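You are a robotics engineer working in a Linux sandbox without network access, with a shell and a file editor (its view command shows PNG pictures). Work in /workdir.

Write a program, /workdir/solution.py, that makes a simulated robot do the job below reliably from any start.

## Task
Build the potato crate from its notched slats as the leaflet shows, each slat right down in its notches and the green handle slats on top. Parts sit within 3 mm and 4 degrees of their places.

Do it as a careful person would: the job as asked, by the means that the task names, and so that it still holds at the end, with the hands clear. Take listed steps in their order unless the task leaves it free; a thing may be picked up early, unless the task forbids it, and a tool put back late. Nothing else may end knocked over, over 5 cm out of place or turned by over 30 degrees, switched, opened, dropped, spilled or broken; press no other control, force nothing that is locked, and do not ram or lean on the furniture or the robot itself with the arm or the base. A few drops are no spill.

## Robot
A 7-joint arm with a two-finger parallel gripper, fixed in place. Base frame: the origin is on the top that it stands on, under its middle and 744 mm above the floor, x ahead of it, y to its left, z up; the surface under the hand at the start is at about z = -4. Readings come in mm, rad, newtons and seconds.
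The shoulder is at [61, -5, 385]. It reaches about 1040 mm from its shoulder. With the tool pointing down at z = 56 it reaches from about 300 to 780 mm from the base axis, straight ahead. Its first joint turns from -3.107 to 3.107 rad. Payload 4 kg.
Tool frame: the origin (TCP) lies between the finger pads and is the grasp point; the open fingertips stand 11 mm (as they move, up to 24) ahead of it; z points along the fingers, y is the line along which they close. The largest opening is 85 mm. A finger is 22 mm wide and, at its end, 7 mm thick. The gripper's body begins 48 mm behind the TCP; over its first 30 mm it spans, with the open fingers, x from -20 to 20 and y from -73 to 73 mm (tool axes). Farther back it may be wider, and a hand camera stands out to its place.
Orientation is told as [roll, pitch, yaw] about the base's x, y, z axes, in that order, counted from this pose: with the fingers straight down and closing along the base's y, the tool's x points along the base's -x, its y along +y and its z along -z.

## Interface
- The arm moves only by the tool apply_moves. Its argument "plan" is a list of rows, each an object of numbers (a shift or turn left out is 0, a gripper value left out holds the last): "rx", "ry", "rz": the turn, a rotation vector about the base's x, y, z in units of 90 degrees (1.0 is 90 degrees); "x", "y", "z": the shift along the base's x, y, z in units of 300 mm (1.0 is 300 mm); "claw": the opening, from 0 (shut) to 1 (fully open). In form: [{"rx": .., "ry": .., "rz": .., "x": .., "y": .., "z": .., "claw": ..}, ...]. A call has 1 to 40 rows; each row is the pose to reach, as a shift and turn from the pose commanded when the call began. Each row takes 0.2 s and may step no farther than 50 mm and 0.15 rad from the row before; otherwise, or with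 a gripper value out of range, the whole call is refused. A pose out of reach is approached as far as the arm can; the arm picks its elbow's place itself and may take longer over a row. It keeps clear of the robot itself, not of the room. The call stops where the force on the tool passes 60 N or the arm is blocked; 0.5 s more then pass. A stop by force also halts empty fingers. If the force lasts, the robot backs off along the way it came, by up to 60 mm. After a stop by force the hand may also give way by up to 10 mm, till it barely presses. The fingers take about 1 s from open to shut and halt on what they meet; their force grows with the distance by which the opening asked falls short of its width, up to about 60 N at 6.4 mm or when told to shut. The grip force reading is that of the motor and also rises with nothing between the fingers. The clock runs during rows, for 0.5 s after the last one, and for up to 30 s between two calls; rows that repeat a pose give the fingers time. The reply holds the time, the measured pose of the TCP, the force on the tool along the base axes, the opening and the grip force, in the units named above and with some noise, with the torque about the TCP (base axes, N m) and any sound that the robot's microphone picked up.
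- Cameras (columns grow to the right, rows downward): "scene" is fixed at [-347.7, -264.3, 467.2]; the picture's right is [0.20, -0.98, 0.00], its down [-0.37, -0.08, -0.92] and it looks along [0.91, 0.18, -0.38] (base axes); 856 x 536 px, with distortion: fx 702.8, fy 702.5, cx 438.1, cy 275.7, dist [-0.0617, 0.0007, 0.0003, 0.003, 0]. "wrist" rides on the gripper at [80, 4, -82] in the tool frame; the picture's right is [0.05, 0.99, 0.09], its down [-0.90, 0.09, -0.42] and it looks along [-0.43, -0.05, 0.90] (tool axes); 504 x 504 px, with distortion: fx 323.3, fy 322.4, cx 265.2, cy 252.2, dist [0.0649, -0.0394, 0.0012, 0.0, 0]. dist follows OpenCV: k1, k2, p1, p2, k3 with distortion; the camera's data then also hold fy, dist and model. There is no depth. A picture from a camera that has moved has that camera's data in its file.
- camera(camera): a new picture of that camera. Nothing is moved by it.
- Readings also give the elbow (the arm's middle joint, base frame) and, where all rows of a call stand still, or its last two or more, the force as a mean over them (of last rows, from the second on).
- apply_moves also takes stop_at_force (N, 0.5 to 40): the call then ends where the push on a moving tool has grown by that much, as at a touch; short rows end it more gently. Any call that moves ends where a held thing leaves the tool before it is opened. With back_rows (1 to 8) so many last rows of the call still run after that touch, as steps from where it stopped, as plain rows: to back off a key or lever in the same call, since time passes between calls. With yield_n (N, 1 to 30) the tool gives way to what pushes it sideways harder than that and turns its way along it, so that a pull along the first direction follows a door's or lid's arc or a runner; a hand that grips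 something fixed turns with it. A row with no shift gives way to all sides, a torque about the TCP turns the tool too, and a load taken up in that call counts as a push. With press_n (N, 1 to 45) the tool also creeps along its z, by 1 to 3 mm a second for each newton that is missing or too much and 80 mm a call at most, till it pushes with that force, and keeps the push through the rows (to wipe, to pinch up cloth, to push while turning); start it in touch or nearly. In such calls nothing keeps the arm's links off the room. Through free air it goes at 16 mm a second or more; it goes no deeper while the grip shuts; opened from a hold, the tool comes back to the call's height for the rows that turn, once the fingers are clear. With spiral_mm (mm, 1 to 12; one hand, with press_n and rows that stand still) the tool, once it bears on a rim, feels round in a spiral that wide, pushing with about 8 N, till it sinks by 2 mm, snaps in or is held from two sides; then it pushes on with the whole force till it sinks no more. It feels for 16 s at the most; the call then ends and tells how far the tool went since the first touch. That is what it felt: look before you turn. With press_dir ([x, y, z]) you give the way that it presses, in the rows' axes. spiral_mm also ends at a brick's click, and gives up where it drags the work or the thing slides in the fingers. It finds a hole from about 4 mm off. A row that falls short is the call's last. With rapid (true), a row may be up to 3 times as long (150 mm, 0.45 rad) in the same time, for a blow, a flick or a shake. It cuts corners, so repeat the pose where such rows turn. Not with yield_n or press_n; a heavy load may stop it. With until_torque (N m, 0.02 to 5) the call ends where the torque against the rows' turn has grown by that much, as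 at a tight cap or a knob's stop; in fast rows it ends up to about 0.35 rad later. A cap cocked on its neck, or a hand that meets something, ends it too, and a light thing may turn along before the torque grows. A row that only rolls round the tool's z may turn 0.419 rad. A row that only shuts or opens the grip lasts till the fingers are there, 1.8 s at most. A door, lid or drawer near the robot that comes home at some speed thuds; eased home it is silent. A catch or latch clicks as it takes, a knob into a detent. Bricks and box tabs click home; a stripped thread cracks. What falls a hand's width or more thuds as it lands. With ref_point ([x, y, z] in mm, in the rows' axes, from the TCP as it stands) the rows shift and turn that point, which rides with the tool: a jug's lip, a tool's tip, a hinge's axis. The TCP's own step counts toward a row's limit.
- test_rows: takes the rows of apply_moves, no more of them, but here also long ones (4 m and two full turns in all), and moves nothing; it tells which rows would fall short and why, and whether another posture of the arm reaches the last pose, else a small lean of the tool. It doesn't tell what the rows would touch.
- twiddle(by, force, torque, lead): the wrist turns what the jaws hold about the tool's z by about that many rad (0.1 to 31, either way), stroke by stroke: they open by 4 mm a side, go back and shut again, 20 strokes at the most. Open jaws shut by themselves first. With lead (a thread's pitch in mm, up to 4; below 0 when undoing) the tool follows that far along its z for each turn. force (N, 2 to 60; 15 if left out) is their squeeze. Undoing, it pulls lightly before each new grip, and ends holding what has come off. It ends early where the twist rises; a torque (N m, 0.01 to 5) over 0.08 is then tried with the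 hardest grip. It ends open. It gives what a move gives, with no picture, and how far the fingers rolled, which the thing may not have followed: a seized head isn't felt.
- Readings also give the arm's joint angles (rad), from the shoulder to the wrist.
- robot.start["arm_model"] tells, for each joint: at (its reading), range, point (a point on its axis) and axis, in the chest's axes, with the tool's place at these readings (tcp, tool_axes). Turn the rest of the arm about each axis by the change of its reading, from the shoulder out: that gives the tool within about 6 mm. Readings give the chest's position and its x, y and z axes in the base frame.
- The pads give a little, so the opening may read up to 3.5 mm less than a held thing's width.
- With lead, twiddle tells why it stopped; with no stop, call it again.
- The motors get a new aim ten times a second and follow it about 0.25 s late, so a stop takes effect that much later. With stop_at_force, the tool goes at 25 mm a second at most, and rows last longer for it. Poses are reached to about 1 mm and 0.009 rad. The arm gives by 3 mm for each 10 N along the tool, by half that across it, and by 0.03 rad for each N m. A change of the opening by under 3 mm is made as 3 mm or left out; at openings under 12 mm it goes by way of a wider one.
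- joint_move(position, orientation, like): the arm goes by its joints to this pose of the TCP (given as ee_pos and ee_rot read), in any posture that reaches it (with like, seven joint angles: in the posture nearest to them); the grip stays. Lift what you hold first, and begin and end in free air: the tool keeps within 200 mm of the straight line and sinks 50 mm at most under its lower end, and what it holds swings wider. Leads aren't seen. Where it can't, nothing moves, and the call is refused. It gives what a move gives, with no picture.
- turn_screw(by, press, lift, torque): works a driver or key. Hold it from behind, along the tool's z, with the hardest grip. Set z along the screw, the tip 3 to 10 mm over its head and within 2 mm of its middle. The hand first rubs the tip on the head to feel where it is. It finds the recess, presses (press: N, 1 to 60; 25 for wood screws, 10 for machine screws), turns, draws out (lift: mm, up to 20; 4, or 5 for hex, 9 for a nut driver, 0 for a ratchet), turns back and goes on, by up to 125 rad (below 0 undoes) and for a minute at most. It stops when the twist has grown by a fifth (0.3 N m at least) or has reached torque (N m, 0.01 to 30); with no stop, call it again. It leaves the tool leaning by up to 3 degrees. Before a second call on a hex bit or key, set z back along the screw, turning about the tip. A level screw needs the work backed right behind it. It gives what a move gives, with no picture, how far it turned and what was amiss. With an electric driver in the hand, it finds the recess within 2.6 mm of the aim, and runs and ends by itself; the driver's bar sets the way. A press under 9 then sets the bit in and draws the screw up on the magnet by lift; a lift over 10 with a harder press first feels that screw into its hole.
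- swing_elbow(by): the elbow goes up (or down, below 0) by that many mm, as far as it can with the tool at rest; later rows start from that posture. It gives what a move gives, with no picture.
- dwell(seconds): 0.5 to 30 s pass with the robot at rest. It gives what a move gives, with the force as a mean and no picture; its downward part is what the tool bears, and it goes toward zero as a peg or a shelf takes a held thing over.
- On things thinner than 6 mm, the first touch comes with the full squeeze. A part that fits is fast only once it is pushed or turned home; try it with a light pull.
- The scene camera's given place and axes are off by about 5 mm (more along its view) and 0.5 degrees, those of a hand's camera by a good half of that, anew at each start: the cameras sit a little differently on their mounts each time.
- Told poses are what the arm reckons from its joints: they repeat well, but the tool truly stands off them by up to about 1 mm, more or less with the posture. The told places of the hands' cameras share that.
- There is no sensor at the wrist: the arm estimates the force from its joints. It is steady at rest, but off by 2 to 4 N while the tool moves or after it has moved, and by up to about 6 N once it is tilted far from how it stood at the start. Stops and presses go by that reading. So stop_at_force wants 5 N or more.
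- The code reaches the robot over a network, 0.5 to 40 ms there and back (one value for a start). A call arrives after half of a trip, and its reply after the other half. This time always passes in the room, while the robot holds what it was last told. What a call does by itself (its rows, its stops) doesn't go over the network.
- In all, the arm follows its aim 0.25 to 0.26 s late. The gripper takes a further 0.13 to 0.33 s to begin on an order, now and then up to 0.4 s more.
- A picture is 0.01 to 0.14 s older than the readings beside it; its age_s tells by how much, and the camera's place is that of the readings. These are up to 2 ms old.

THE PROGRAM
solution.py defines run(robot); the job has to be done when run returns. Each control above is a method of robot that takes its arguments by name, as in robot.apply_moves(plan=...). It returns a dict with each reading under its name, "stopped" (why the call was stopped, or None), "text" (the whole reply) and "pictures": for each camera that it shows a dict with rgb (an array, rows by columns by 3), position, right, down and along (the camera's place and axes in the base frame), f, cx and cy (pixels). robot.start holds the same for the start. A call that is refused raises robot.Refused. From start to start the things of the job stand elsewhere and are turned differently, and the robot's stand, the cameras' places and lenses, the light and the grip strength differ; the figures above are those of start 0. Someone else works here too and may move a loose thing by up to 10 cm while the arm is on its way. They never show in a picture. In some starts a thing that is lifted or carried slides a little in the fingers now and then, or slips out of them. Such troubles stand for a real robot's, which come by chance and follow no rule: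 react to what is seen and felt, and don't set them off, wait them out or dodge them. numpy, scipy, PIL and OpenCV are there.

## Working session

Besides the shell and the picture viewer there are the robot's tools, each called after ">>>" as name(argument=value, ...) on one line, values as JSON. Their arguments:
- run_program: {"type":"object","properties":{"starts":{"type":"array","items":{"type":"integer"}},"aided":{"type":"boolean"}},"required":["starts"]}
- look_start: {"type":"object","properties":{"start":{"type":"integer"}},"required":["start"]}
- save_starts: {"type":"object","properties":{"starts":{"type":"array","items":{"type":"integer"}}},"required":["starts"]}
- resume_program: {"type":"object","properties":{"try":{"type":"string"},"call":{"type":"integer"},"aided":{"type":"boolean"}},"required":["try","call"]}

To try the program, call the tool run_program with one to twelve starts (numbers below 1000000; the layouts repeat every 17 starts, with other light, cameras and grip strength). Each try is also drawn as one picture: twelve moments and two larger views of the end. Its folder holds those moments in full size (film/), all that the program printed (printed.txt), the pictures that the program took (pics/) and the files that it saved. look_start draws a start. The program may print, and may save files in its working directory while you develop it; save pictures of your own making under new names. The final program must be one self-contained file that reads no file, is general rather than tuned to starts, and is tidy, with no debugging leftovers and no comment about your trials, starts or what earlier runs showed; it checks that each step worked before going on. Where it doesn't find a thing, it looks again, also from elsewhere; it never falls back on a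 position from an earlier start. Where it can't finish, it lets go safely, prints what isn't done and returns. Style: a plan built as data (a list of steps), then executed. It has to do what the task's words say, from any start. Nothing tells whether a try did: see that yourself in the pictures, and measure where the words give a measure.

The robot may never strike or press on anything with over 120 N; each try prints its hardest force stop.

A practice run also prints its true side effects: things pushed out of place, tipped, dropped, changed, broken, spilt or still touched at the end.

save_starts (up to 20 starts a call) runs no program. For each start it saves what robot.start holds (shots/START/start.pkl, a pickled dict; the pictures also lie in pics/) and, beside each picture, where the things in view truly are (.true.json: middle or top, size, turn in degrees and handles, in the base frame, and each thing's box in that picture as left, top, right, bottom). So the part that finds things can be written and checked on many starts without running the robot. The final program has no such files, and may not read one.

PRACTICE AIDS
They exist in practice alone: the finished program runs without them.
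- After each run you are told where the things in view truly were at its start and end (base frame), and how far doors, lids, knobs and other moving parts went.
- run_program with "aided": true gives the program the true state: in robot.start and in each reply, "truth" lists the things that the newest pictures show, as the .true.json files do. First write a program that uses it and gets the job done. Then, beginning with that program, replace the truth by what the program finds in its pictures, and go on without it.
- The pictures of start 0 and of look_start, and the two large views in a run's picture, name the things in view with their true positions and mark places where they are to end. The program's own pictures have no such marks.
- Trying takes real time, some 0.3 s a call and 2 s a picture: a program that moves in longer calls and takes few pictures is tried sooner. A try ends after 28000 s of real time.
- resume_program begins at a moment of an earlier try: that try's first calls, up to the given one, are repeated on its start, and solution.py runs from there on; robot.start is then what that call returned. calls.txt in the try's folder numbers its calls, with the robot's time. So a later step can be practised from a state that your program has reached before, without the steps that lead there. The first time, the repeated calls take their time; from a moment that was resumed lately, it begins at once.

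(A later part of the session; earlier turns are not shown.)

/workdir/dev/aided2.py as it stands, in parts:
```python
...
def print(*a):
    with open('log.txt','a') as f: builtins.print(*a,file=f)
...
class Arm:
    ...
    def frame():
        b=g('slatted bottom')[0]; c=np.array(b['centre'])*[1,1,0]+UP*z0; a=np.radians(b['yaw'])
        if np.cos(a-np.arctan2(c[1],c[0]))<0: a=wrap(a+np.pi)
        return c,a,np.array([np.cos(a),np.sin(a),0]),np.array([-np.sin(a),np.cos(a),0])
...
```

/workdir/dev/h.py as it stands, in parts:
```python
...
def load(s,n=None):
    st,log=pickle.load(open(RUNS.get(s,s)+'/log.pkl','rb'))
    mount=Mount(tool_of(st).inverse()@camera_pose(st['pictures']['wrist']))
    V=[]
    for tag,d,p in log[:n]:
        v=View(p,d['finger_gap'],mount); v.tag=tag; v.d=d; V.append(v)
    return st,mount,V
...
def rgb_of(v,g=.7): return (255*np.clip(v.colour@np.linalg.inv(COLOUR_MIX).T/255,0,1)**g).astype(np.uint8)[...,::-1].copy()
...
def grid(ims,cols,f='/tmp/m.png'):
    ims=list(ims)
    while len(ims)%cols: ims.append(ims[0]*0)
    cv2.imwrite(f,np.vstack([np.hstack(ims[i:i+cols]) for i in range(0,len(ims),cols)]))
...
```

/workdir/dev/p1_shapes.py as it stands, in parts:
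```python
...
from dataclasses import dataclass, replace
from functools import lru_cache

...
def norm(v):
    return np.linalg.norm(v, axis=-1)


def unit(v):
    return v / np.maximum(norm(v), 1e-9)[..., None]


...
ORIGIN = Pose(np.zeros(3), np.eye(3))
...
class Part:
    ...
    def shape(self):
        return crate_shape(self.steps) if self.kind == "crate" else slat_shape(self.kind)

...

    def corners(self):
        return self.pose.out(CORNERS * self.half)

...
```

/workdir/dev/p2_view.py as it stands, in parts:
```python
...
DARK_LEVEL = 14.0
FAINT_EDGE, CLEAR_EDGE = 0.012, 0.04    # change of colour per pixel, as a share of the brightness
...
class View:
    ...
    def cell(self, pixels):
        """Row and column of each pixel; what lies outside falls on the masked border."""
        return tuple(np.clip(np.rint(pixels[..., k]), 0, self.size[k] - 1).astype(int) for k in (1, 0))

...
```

```bash
cd /workdir && cat dev/p2_view.py dev/h.py dev/t1.py
```

```text
# ---------------------------------------------------------------- pictures

COLOUR_MIX = np.array([[0.33, 0.34, 0.33], [1.2, -1.2, 0.0], [0.0, 1.0, -1.0]], np.float32)
DARK_LEVEL = 14.0
FAINT_EDGE, CLEAR_EDGE = 0.012, 0.04    # change of colour per pixel, as a share of the brightness


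class Mount:
    """The hand camera's place on the tool: as told, and the correction that the pictures give."""

    def __init__(self, told):
        self.told, self.correction = told, ORIGIN


def camera_pose(picture):
    axes = np.column_stack([picture["right"], picture["down"], picture["along"]])
    return Pose(np.array(picture["position"], float), turn(turn_vector(axes)))


class View:
    """One picture of the hand camera, freed of its distortion, with the hand masked out."""

    def __init__(self, picture, gap, mount):
        self.told, self.mount = camera_pose(picture), mount
        self.f, self.centre = picture["f"], np.array([picture["cx"], picture["cy"]])
        lens = np.array([[self.f, 0, self.centre[0]], [0, picture.get("fy", self.f), self.centre[1]], [0, 0, 1]])
        ideal = lens.copy()
        ideal[1, 1] = self.f
        self.size = picture["rgb"].shape[1::-1]
        maps = cv2.initUndistortRectifyMap(lens, np.array(picture.get("dist", np.zeros(5)), float), None, ideal,
                                           self.size, cv2.CV_32FC1)
        rgb = cv2.remap(picture["rgb"].astype(np.float32), *maps, cv2.INTER_LINEAR, borderMode=cv2.BORDER_REPLICATE)
        self.colour = cv2.GaussianBlur(rgb @ COLOUR_MIX.T, (0, 0), 0.6)
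        self.tint = np.log(cv2.GaussianBlur(rgb, (0, 0), 1.0) + 4) @ COLOUR_MIX.T
        self.free = np.ones(rgb.shape[:2], np.uint8)
        for source, limit in zip(maps, self.size):
            self.free[(source < 3) | (source > limit - 4)] = 0
        self.free[[0, 1, -2, -1]] = self.free[:, [0, 1, -2, -1]] = 0
        on_tool = mount.told @ mount.correction
        for width, outline in hand_outline(gap):
            points = np.array([(x, y, z) for x in (-width, width) for y, z in outline])
            hull = cv2.convexHull(self.project(on_tool.into(points)).astype(np.int32))
            cv2.fillConvexPoly(self.free, hull, 0)
            cv2.polylines(self.free, [hull], True, 0, 10)
        self.cache = {}

    @property
    def pose(self):
        return self.told @ self.mount.correction

    def project(self, local):
        return self.centre + self.f * local[..., :2] / np.maximum(local[..., 2:], 5.0)

    def rays(self, pixels):
        flat = (pixels - self.centre) / self.f
        return unit(np.concatenate([flat, np.ones_like(flat[..., :1])], -1)) @ self.pose.R.T

    def cell(self, pixels):
        """Row and column of each pixel; what lies outside falls on the masked border."""
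        return tuple(np.clip(np.rint(pixels[..., k]), 0, self.size[k] - 1).astype(int) for k in (1, 0))

    def edge_view(self, edges):
        """For edge samples in the base frame: camera coordinates, pixels, normals there, and which show."""
        pose = self.pose
        local, way = pose.into(edges[..., 0, :]), edges[..., 1, :] @ pose.R
        pixels = self.project(local)
        tangent = way[..., :2] - local[..., :2] * way[..., 2:] / np.maximum(local[..., 2:], 5.0)
        facing = np.einsum("...kj,...j->...k", edges[..., 2:, :], unit(pose.p - edges[..., 0, :]))
        shows = (facing.max(-1) > 0.06) & (norm(tangent) > 0.3) & (self.free[self.cell(pixels)] > 0)
        return local, pixels, unit(tangent)[..., ::-1] * [1, -1], shows

    def unhidden(self, points, shows, part, others):
        """Indices of the shown points of a part that neither it nor the others hide."""
        index, eye = np.flatnonzero(shows), self.pose.p
        for body in [part] + [other for other in others if other is not part]:
            if len(index):
                index = index[~body.hides(points[index], eye, -0.3 if body is part else 0.8)]
        return index

    def find_edges(self, pixels, normals, radius):
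        """Offset along each normal to the likeliest edge within radius, and its clearness (0 to 1)."""
        span = int(np.ceil(np.max(radius)))
        steps = np.arange(-span - 2, span + 3)
        tangents = normals[:, ::-1] * [1, -1]
        grid = (pixels[:, None, None] + normals[:, None, None] * steps[:, None]
                + tangents[:, None, None] * np.array([-1.7, 0, 1.7])[:, None, None]).astype(np.float32)
        strips = cv2.remap(self.colour, grid.reshape(len(pixels), -1, 2), None, cv2.INTER_LINEAR,
                           borderMode=cv2.BORDER_REPLICATE).reshape(len(pixels), 3, len(steps), 3)
        profile = strips.mean(1)
        slope = norm(profile[:, 2:] - profile[:, :-2]) / 2
        askew = norm(strips[:, 2, 2:-2] - strips[:, 0, 2:-2]) / 3.4
        before, here, after = slope[:, :-2], slope[:, 1:-1], slope[:, 2:]
        offset = steps[2:-2] + np.clip((after - before) / np.maximum(4 * here - 2 * (before + after), 1e-6), -0.5, 0.5)
        strength = (here - 1.5 * askew) / (profile[:, 2:-2, 0] + DARK_LEVEL)
        strength = np.maximum(strength, 0) * ((here >= before) & (here > after))
        appeal = strength / (strength + CLEAR_EDGE) * np.exp(-2 * (offset / np.reshape(radius, (-1, 1))) ** 2)
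        best = np.arange(len(pixels)), appeal.argmax(1)
        return offset[best], np.clip((strength[best] - FAINT_EDGE) / (CLEAR_EDGE - FAINT_EDGE), 0, 1)

    def match(self, part, others, radius):
        """Pairs the part's visible edge samples with the picture's edges, searching radius mm around."""
        edges = part.shape.edges @ part.pose.R.T
        edges[:, 0] = edges[:, 0] * part.scale + part.pose.p
        local, pixels, normals, shows = self.edge_view(edges)
        index = self.unhidden(edges[:, 0], shows, part, others)
        if len(index) < 6:
            return None
        local, normals = local[index], normals[index]
        zoom = self.f / local[:, 2]
        reach = np.clip(radius * zoom, 2.0, 24.0)
        offset, clear = self.find_edges(pixels[index], normals, reach)
        pull = np.column_stack([normals, -(normals * local[:, :2]).sum(1) / local[:, 2]]) * zoom[:, None]
        return Match(index, edges[index, 0], local, pull, offset, clear, reach)


@dataclass
class Match:
    index: np.ndarray
    points: np.ndarray
    local: np.ndarray
    pull: np.ndarray    # pixels across the edge for each mm that the point moves, camera axes
    offset: np.ndarray
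    clear: np.ndarray
    reach: np.ndarray


# ---------------------------------------------------------------- fitting

ANY_WAY = (30, 30, 30, 0.3, 0.3, 0.3)
LEVEL = (30, 30, 30, 1e-4, 1e-4, 0.3)
SLIDING = (30, 30, 0.4, 1e-4, 1e-4, 0.3)
MOUNT_DOUBT = (3, 3, 5, 0.006, 0.006, 0.006)


def pose_change(pose, before):
    return np.concatenate([pose.p - before.p, turn_vector(pose.R @ before.R.T)])


def fit(parts, doubts, views, others=(), radii=(6, 4, 3, 2, 1.5), sizing=False, mount=None):
    """Moves the parts till their edges lie on those in the views.

    doubts tells for each part how far it may shift along and turn about its own axes. With sizing
    their common scale is fitted too, and with a mount the camera's place on the hand.
    """
    starts, count = [part.pose for part in parts], 6 * len(parts)
    scene = list(parts) + [other for other in others if other not in parts]
    for radius in radii:
        normal, target = np.zeros((count + 7, count + 7)), np.zeros(count + 7)
        for k, (part, start, doubt) in enumerate(zip(parts, starts, doubts)):
            columns = np.r_[6 * k:6 * k + 6, count:count + 7]
            for view in views:
                found = view.match(part, scene, radius)
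                if found is None:
                    continue
                pull, arm = found.pull @ view.pose.R.T, found.points - part.pose.p
                rows = np.column_stack([pull, np.cross(arm, pull), (pull * arm).sum(1) * sizing,
                                        -np.hstack([found.pull, np.cross(found.local, found.pull)]) * bool(mount)])
                weight = 0.3 * found.clear / (1 + (found.offset / (0.5 * found.reach)) ** 2) ** 2
                normal[np.ix_(columns, columns)] += rows.T @ (rows * weight[:, None])
                target[columns] += rows.T @ (weight * found.offset)
            axes = np.kron(np.eye(2), start.R)
            prior = axes @ np.diag(np.power(doubt, -2.0)) @ axes.T
            normal[np.ix_(columns[:6], columns[:6])] += prior
            target[columns[:6]] -= prior @ pose_change(part.pose, start)
        stiffness = np.power((0.05,) + MOUNT_DOUBT, -2.0)
        normal[count:, count:] += np.diag(stiffness)
        if mount:
            target[-6:] -= stiffness[1:] * pose_change(mount.correction, ORIGIN)
        step = np.linalg.solve(normal, target)
        for part, move in zip(parts, step[:count].reshape(-1, 6)):
            part.pose = part.pose.shifted(move[:3]).turned(move[3:])
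            part.scale *= 1 + step[count]
        if mount:
            mount.correction = mount.correction @ Pose(step[-6:-3], turn(step[-3:]))
import pickle,glob,sys,time,os
for _f in sorted(glob.glob('/workdir/dev/p[0-9]_*.py')): exec(compile(open(_f).read(),_f,'exec'))
np.set_printoptions(suppress=True,precision=2,linewidth=170)
R0=np.diag([-1.,1,-1])
RUNS={int(d.split('start')[1]):d for d in glob.glob('/workdir/runs/00[67]_start*')}
def tool_of(d): return Pose(np.array(d['ee_pos']),Rotation.from_euler('xyz',d['ee_rot']).as_matrix()@R0)
def load(s,n=None):
    st,log=pickle.load(open(RUNS.get(s,s)+'/log.pkl','rb'))
    mount=Mount(tool_of(st).inverse()@camera_pose(st['pictures']['wrist']))
    V=[]
    for tag,d,p in log[:n]:
        v=View(p,d['finger_gap'],mount); v.tag=tag; v.d=d; V.append(v)
    return st,mount,V
def true_parts(T):
    out=[];b=[t for t in T if t['name'] in('slatted bottom','long slat')]
    sc=b[0]['size'][0]/262
    for t in T:
        k=t['name'].split()[0]; R=turn(UP*np.radians(t['yaw']))@turn(X*np.radians(t['tilt']))
        if k=='slatted': out.insert(0,Part('crate',Pose(np.array(t['centre'])-UP*22*sc,R),sc))
        elif k in LENGTH: out.append(Part(k,Pose(np.array(t['centre'],float),R),sc))
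    return out
def rgb_of(v,g=.7): return (255*np.clip(v.colour@np.linalg.inv(COLOUR_MIX).T/255,0,1)**g).astype(np.uint8)[...,::-1].copy()
def draw(v,parts,z=2,others=None):
    im=cv2.resize(rgb_of(v),None,fx=z,fy=z,interpolation=cv2.INTER_CUBIC)
    for p in parts:
        m=v.match(p,parts if others is None else others,1.5)
        if m is None: continue
        for q,o,c in zip(v.project(m.local),m.offset,m.clear):
            cv2.circle(im,tuple((((q+.5)*z-.5)*16).astype(int)),20,(255,255,0) if abs(o)<1.2 and c>.3 else (0,0,255),-1,cv2.LINE_AA,4)
    return im
def grid(ims,cols,f='/tmp/m.png'):
    ims=list(ims)
    while len(ims)%cols: ims.append(ims[0]*0)
    cv2.imwrite(f,np.vstack([np.hstack(ims[i:i+cols]) for i in range(0,len(ims),cols)]))
def cal(s,mount):
    P,p,R=pickle.load(open(f'/tmp/cal{s}.pkl','rb')); mount.correction=Pose(p,R)
    return [Part(k,Pose(a,b),c) for k,a,b,c in P]
exec(open('/workdir/dev/h.py').read())
for s in sorted(RUNS):
    st,mount,V=load(s,14)
    P=true_parts(V[0].d['truth']); T=true_parts(V[0].d['truth']); t=time.time()
    fit(P,[LEVEL if p.pose.R[2,2]>.9 else ANY_WAY for p in P],V,radii=(10,8,6,4,3,2,1.5,1.5),sizing=True,mount=mount)
    E=np.array([pose_change(p.pose,q.pose) for p,q in zip(P,T)])
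    print(s,len(P),'t%.1f'%(time.time()-t),'L %.1f %.0f'%(P[0].scale*262,T[0].scale*262),mount.correction.p,np.degrees(turn_vector(mount.correction.R)),'mean',E[:,:3].mean(0),'max',np.abs(E[:,:3]).max(0),np.degrees(np.abs(E[:,5]).max()).round(1))
    pickle.dump(([(p.kind,p.pose.p,p.pose.R,p.scale) for p in P],mount.correction.p,mount.correction.R),open(f'/tmp/cal{s}.pkl','wb'))
    if s==13: grid([draw(V[i],P,1.7) for i in (8,10)],2)
```

```bash
cd /workdir && cat dev/aided2.py
```

```text
import pickle, time
import numpy as np, cv2
from scipy.spatial.transform import Rotation as Rot
R0=np.diag([-1.,1,-1]); UP=np.array([0,0,1.]); S=np.array([60.,0,385])
import builtins
def print(*a):
    with open('log.txt','a') as f: builtins.print(*a,file=f)
def rv(v): return Rot.from_rotvec(v).as_matrix()
def vr(R): return Rot.from_matrix(R).as_rotvec()
def rz(a): return rv([0,0,a])
def unit(v): v=np.asarray(v,float); return v/np.linalg.norm(v)
def wrap(a): return (a+np.pi)%(2*np.pi)-np.pi
def split(R):
    z=-R[:,2]; ax=np.cross(UP,z); n=np.linalg.norm(ax)
    lean=ax/n*np.arctan2(n,z[2]) if n>1e-9 else np.zeros(3)
    x=rv(-lean)@R[:,0]
    return lean,np.arctan2(x[1],x[0])
def join(lean,head): return rv(lean)@rz(head+np.pi)@R0
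def wrist(p,R): return p-310*R[:,2]-S
def azim(p,R): w=wrist(p,R); return np.arctan2(w[1],w[0])
def twist(p,R): return wrap(split(R)[1]-azim(p,R))
def reach(p,R): return 258<np.linalg.norm(wrist(p,R))<722
class Arm:
    def __init__(s,robot):
        s.r=robot; s.log=[]; s.take(robot.start); s.cp,s.cR=s.p.copy(),s.R.copy()
        w=robot.start['pictures']['wrist']
        s.camR=s.R.T@np.c_[w['right'],w['down'],w['along']]; s.camp=s.R.T@(w['position']-s.p)
    def note(s):
        K=s.__dict__.setdefault('K',[])
        free=list(range(len(K)))
        new=[]
        for t in s.T:
            m=[i for i in free if K[i]['name']==t['name'] and np.linalg.norm(np.subtract(K[i]['centre'],t['centre']))<4 and abs(K[i]['tilt']-t['tilt'])<3]
            if m: K[m[0]]=t; free.remove(m[0])
            else: new.append(t)
        for t in new:
            m=[i for i in free if K[i]['name']==t['name']]
            if m:
                i=min(m,key=lambda i:np.linalg.norm(np.subtract(K[i]['centre'],t['centre']))-(1000 if K[i].get('held') else 0)); free.remove(i)
                print('   CH',t['name'],K[i]['centre'],'->',t['centre'],t['yaw'],t['tilt'],'held' if K[i].get('held') else 'LOOSE','intool',(s.R.T@(t['centre']-s.p)).round(0)); t['held']=K[i].get('held'); K[i]=t
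            else: K.append(t)
        for i,t in enumerate(K): t['held']=i==s.__dict__.get('held')
    def take(s,d):
        s.d=d; s.p=np.array(d['ee_pos']); s.R=Rot.from_euler('xyz',d['ee_rot']).as_matrix()@R0; s.T=d.get('truth'); s.note()
    def go(s,p=None,R=None,claw=None,step=45,hold=0,**kw):
        p=s.cp if p is None else np.asarray(p,float); R=s.cR if R is None else R
        l0,h0=split(s.cR); l1,h1=split(R); p0=s.cp
        q7=s.d['joint angles'][6]
        t0=q7+wrap(twist(p0,s.cR)-q7)
        dh=twist(p,R)-t0+wrap(azim(p,R)-azim(p0,s.cR))
        n=int(max(1,np.ceil(np.linalg.norm(p-p0)/step),np.ceil((abs(dh)+np.linalg.norm(l1-l0))/0.14)))
        poses=[(p0+(p-p0)*f,join(l0+(l1-l0)*f,h0+dh*f)) for f in list(np.arange(1,n+1)/n)+[1]*hold]
        while poses:
            part,poses=poses[:20],poses[20:]
            rows=[]
            for pp,RR in part:
                a=(pp-s.cp)/300; b=vr(RR@s.cR.T)/(np.pi/2)
                row=dict(x=a[0],y=a[1],z=a[2],rx=b[0],ry=b[1],rz=b[2])
                if claw is not None: row['claw']=claw/85
                rows.append({k:float(v) for k,v in row.items()})
            d=s.r.apply_moves(plan=rows,**kw); s.take(d); s.cp,s.cR=part[-1]
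            if d['stopped']:
                s.cp,s.cR=s.p.copy(),s.R.copy(); break
        print('  go',p.round(1),'err',(s.p-p).round(1),vr(s.R@R.T).round(3),'F',d['ft_force'],'gap',d['finger_gap'],d['gripper_force'],'q',np.round(d['joint angles'],1),'t',d['time_s'],d['stopped'] or '',{k:v for k,v in d.items() if 'sound' in k or 'hear' in k} or '')
        return d
    def view(s,pos,target,head):
        a=unit(np.asarray(target,float)-pos); r=unit(np.cross(a,[np.cos(head),np.sin(head),0])); dn=np.cross(a,r)
        R=np.c_[r,dn,a]@rv([-.25,0,0])@s.camR.T
        R=Rot.from_matrix(R).as_matrix()
        return np.asarray(pos)-R@s.camp,R
    def snap(s,tag='',cam='wrist'):
        d=s.r.camera(camera=cam); s.T=d['truth']; s.note(); s.log.append((tag,{**{k:v for k,v in s.d.items() if k!='pictures'},'truth':s.T},d['pictures'][cam])); return d
    def save(s): pickle.dump((dict(s.r.start),s.log),open('log.pkl','wb'))
def run(robot):
    A=Arm(robot)
    try: build(A)
    finally: A.save()

def high(p,R,z):
    q=np.array([p[0],p[1],z])
    for _ in range(100):
        if reach(q,R): break
        w=wrist(q,R); q=q-unit(w*[1,1,0])*5*np.sign(np.linalg.norm(w)-400)
    return q
def build(A):
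    g=lambda n:[t for t in A.K if t['name']==n]
    def look(pos,target,head,tag):
        p,R=A.view(np.array(pos,float),target,head)
        for _ in range(30):
            q=high(p,R,p[2])
            if np.allclose(p,q): break
            pos=pos+unit(q-p)*10; p,R=A.view(pos,target,head)
        A.go(p,R,claw=85); A.snap(tag)
    A.go([A.p[0],A.p[1],380]); A.go([480,0,400],join(np.zeros(3),0))
    d=A.r.swing_elbow(by=200); A.take(d)
    for pos,h in (([480,-130,520],-1.3),([640,-70,480],-.4),([620,150,480],.5),([440,170,520],1.4)): look(pos,[540,20,30],h,'high')
    b=g('slatted bottom')[0]; sc=b['size'][0]/262; z0=b['foot_top_z'][0]
    def frame():
        b=g('slatted bottom')[0]; c=np.array(b['centre'])*[1,1,0]+UP*z0; a=np.radians(b['yaw'])
        if np.cos(a-np.arctan2(c[1],c[0]))<0: a=wrap(a+np.pi)
        return c,a,np.array([np.cos(a),np.sin(a),0]),np.array([-np.sin(a),np.cos(a),0])
    c,a,u,v=frame()
    for k,o in enumerate((-390,-290,-190,-60,60,190,290,390)):
        t=c+u*o; look(t+v*45*(-1)**k+UP*350,t+UP*40,a+.3*(-1)**k,'row')
    az=np.arctan2(c[1],c[0])
    for o,h in ((u*110,az+1.4),(-u*110,az-1.4)): look(c+o+UP*270,c+UP*40,h,'crate')
    for layer,kind in enumerate(['short','long','short','long','handle'],1):
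        for side in (1,-1):
          for attempt in range(4):
            A.held=None
            c,a,u,v=frame()
            cand=[t for t in g(kind+' slat') if t['tilt']<5 and t['foot_top_z'][0]<z0+3]
            if not cand: print('NONE LEFT',kind); return
            t=min(cand,key=lambda t:np.linalg.norm(t['centre']-c)); idx=A.K.index(t)
            print('PICK',t)
            H=t['size'][2]; foot=np.array(t['centre'])-UP*H/2
            best=None
            for lean in sorted(np.radians(np.arange(-36,37,2)),key=abs):
                for head in np.radians([t['yaw'],t['yaw']+180]):
                    w=np.array([np.cos(head),np.sin(head),0]); R=join(w*lean,head)
                    p=foot+UP*(H/2+3)-R[:,2]*(H/2-14+12*abs(np.sin(lean)))+w*(10 if kind!='short' else 0)
                    if kind=='handle' and abs((foot-c)@u)<150 and abs((p-R[:,2]*63-c)@v)-66*np.cos(lean)<79*sc+5: continue
                    if reach(p,R) and reach(p-R[:,2]*60,R) and abs(twist(p,R))<=np.pi/2+.01 and best is None: best=(p,R,lean)
            p,R,lean=best; print('lean',np.degrees(lean))
            zt=z0+(layer*28+56)*sc+75
            A.go(high(p-R[:,2]*100,R,zt),R,claw=85); A.snap('above')
            A.go(p-R[:,2]*55,claw=31+28*abs(np.sin(lean))); A.snap('pre')
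            if np.linalg.norm(np.subtract(A.K[idx]['centre'],t['centre']))>3:
                print('MOVED',A.K[idx]); A.go(high(p,R,zt)); continue
            A.go(p,step=10,stop_at_force=10)
            A.held=idx
            A.go(claw=0)
            A.go(p-R[:,2]*55,step=20)
            A.go(high(p-R[:,2]*100,R,zt))
            if A.d['finger_gap']<9: print('SLIP lift',A.K[idx]); A.go(high(p-R[:,2]*100,R,zt),claw=85); A.snap('slip'); continue
            c,a,u,v=frame(); a+=(np.pi/2 if layer%2 else 0)
            n=np.array([-np.sin(a),np.cos(a),0])
            goal=c+n*side*(107 if layer%2 else 72)*sc+UP*(layer*28*sc+H/2)
            R=min((join(np.zeros(3),h) for h in (a,a+np.pi)),key=lambda R:abs(twist(goal,R)))
            A.go([goal[0],goal[1],zt],R); A.snap('carry')
            if A.d['finger_gap']<9: print('SLIP carry',A.K[idx]); continue
            rel=A.R.T@(A.K[idx]['centre']-A.p)*[1,0,1]; print('rel',rel.round(1),A.K[idx]['tilt'])
            q=goal-R@rel
            A.go(q+UP*30); A.snap('hover')
            A.go(q-UP*3,step=4,stop_at_force=10,hold=2); print('want',goal.round(1))
            A.go(claw=34)
            A.go([q[0],q[1],zt]); print('GOT',A.K[idx]['centre'],A.K[idx]['yaw'],A.K[idx]['tilt'],(A.K[idx]['centre']-goal).round(1)); A.held=None
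            top=c+UP*(layer*28+44)
            look(top+UP*230+(u*side*.8+v*.6*(-1)**layer)*70,top,split(R)[1],'after')
            break
    print('DONE')
```

```bash
cd /workdir && ls /tmp/cal* | head -3; cat > /tmp/a.py <<'E'
exec(open('/workdir/dev/h.py').read())
st,mount,V=load(0,14)
grid([rgb_of(v) for v in V[:12]],4)
E
python /tmp/a.py
```

```text
/tmp/cal0.pkl
/tmp/cal1.pkl
/tmp/cal10.pkl
```

View /tmp/m.png

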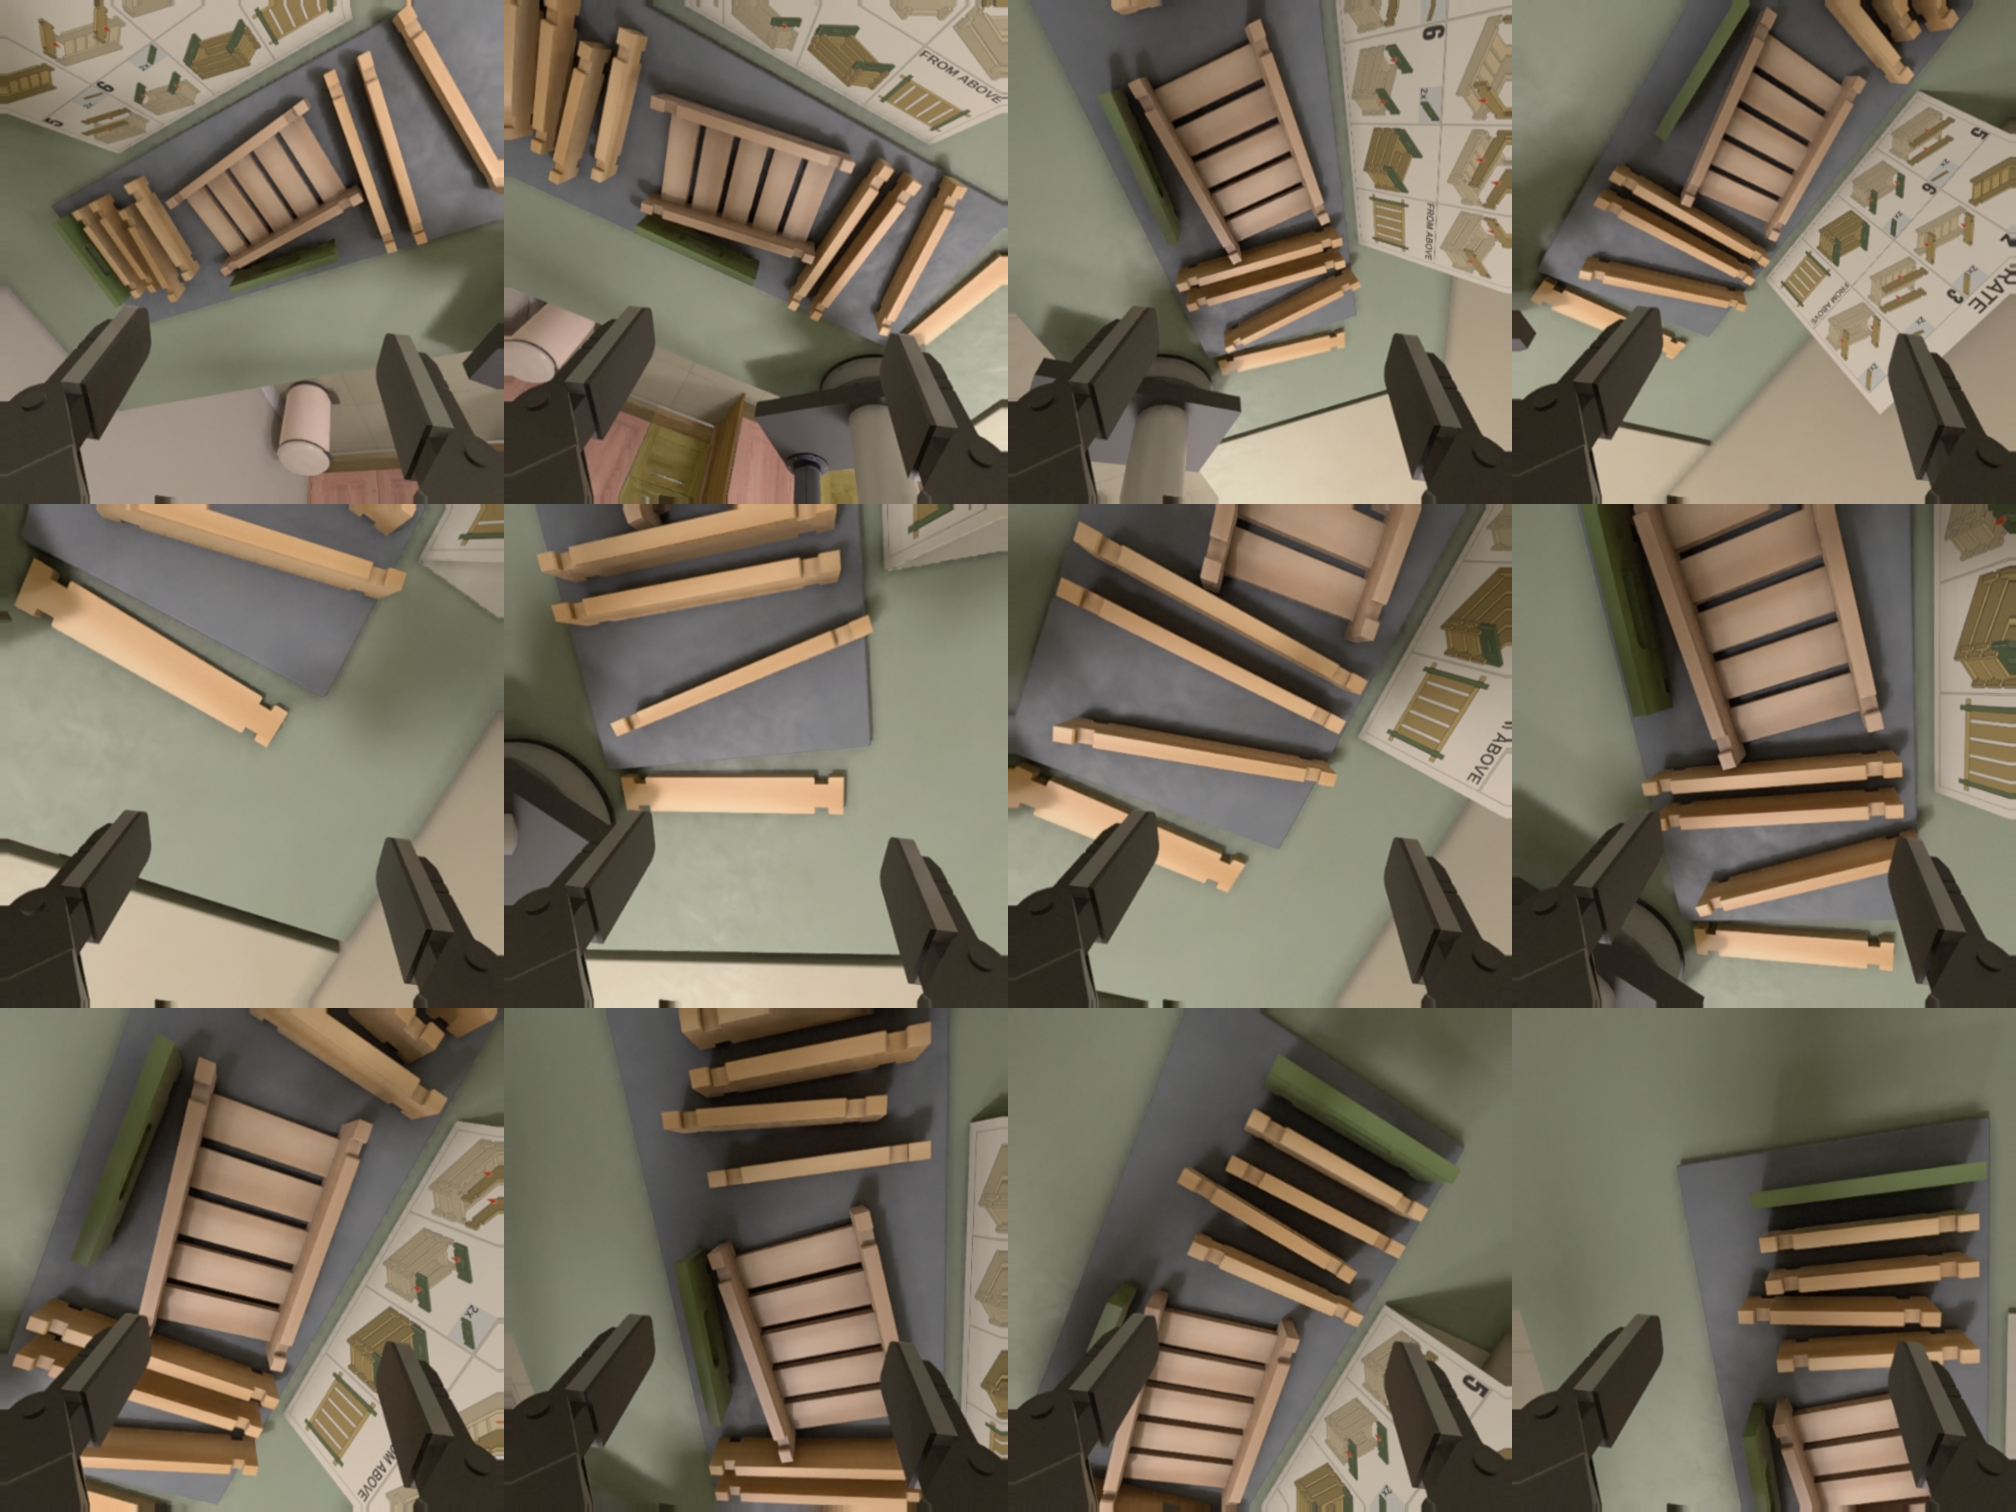

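```bash
cd /workdir && python - <<'E'
import re
s=open('dev/p2_view.py').read()
s=s.replace('''class Mount:
    """The hand camera's place on the tool: as told, and the correction that the pictures give."""

    def __init__(self, told):
        self.told, self.correction = told, ORIGIN
''','''class Mount:
    """The hand camera: its told place on the tool, the correction to that, and how it shows grey."""

    def __init__(self, told):
        self.told, self.correction, self.grey = told, ORIGIN, np.zeros(3)
''')
s=s.replace('''        self.cache = {}

    @property
    def pose(self):
        return self.told @ self.mount.correction
''','''
    @property
    def pose(self):
        return self.told @ self.mount.correction

    @cached_property
    def edge_map(self):
        """For each pixel and direction, how near and how clear an edge is (0 to 255)."""
        gx, gy = (cv2.Sobel(self.colour, -1, *order, scale=1 / 8) / (self.colour[..., :1] + DARK_LEVEL)
                  for order in ((1, 0), (0, 1)))
        along, across = (cv2.GaussianBlur(m.sum(-1), (0, 0), 0.8) for m in (gx * gx - gy * gy, 2 * gx * gy))
        angle = np.arctan2(across, along) / 2
        strength = norm(gx * np.cos(angle)[..., None] + gy * np.sin(angle)[..., None])
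        slopes = ((1e4 * np.minimum(strength, 1) * part).astype(np.int16) for part in (np.cos(angle), np.sin(angle)))
        ridge = cv2.Canny(*slopes, 1e4 * FAINT_EDGE, 1e4 * CLEAR_EDGE, L2gradient=True) * clearness(strength)
        layers = []
        for k in range(DIRECTIONS):
            layer = ridge * (np.cos(2 * (angle - k * np.pi / DIRECTIONS)) > np.cos(2.2 * np.pi / DIRECTIONS))
            near = cv2.dilate(layer.astype(np.uint8), np.ones((3, 3), np.uint8))
            layers.append(np.maximum(near, cv2.dilate(near, cv2.getStructuringElement(cv2.MORPH_CROSS, (3, 3))) // 2))
        return np.stack(layers, -1)

    @cached_property
    def segments(self):
        """The ends of the picture's straight edges that border on a slat's colour."""
        finder = cv2.createLineSegmentDetector()
        brightness = np.log(self.colour[..., 0] + DARK_LEVEL) - np.log(DARK_LEVEL)
        found = [finder.detect(np.clip(channel, 0, 255).astype(np.uint8))[0]
                 for channel in (85 * brightness, 60 + 150 * self.tint[..., 1], 40 + 150 * self.tint[..., 2])]
        ends = np.concatenate([np.zeros((0, 1, 4))] + [f for f in found if f is not None]).reshape(-1, 2, 2)
        ends = ends[norm(ends[:, 1] - ends[:, 0]) > 22]
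        aside = 3 * unit(ends[:, 1] - ends[:, 0])[:, ::-1] * [1, -1]
        cells = self.cell(ends.mean(1) + np.array([aside, -aside]))
        misfit = np.minimum(self.miscolour(cells, "short"), self.miscolour(cells, "handle")).min(0)
        return ends[(misfit < 0.5) & self.free[cells].all(0)]

    def edge_support(self, cells, normals):
        direction = np.rint(np.arctan2(normals[..., 1], normals[..., 0]) * DIRECTIONS / np.pi).astype(int)
        return self.edge_map[cells + (direction % DIRECTIONS,)] / 255

    def miscolour(self, cells, kind):
        """How surely these pixels lack the colour of this kind of part (0 to 1)."""
        _, red, green = np.moveaxis(self.tint[cells] - self.mount.grey, -1, 0)
        if kind == "handle":
            return np.clip(np.maximum(2.5 - green / 0.1, (red - 0.3 * green + 0.05) / 0.1), 0, 1)
        return np.clip(2 - red / 0.07, 0, 1)
''')
s=s.replace('''        return offset[best], np.clip((strength[best] - FAINT_EDGE) / (CLEAR_EDGE - FAINT_EDGE), 0, 1)''','''        return offset[best], clearness(strength[best])''')
s=s.replace('''def camera_pose(picture):''','''def clearness(strength):
    return np.clip((strength - FAINT_EDGE) / (CLEAR_EDGE - FAINT_EDGE), 0, 1)


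def camera_pose(picture):''')
s=s.replace('''as a share of the brightness
''','''as a share of the brightness
DIRECTIONS = 12
''')
open('dev/p2_view.py','w').write(s)
s=open('dev/p1_shapes.py').read()
s=s.replace('from functools import lru_cache','from functools import cached_property, lru_cache')
s=s.replace('''    def corners(self):''','''    def placed(self, samples):
        """Edge or face samples of its shape in the base frame."""
        samples = samples @ self.pose.R.T
        samples[:, 0] = samples[:, 0] * self.scale + self.pose.p
        return samples

    def corners(self):''')
open('dev/p1_shapes.py','w').write(s)
s=open('dev/p2_view.py').read()
s=s.replace('''        edges = part.shape.edges @ part.pose.R.T
        edges[:, 0] = edges[:, 0] * part.scale + part.pose.p
''','''        edges = part.placed(part.shape.edges)
''')
open('dev/p2_view.py','w').write(s)
E
cat > /tmp/a.py <<'E'
exec(open('/workdir/dev/h.py').read())
ims=[]
for s,k in ((0,0),(13,10),(5,2)):
    st,mount,V=load(s,14); v=V[k]; mount.grey=np.array([0,0.03,0.1])
    t=time.time(); e=v.edge_map; t1=time.time(); S=v.segments; print(len(S),t1-t,time.time()-t1)
    im=rgb_of(v)
    for a,b in S: cv2.line(im,tuple(a.astype(int)),tuple(b.astype(int)),(255,255,0),1)
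    cells=tuple(np.mgrid[:v.size[1],:v.size[0]])
    col=np.dstack([0*v.free,255*(1-v.miscolour(cells,'handle')),255*(1-v.miscolour(cells,'short'))]).astype(np.uint8)
    ims+=[cv2.resize(x,(504,504)) for x in (im,cv2.cvtColor(e.max(-1),cv2.COLOR_GRAY2BGR),col)]
grid(ims,3)
E
python /tmp/a.py
```

```text
234 0.02417159080505371 0.02793717384338379
190 0.022253751754760742 0.026475906372070312
267 0.020926952362060547 0.03274369239807129
```

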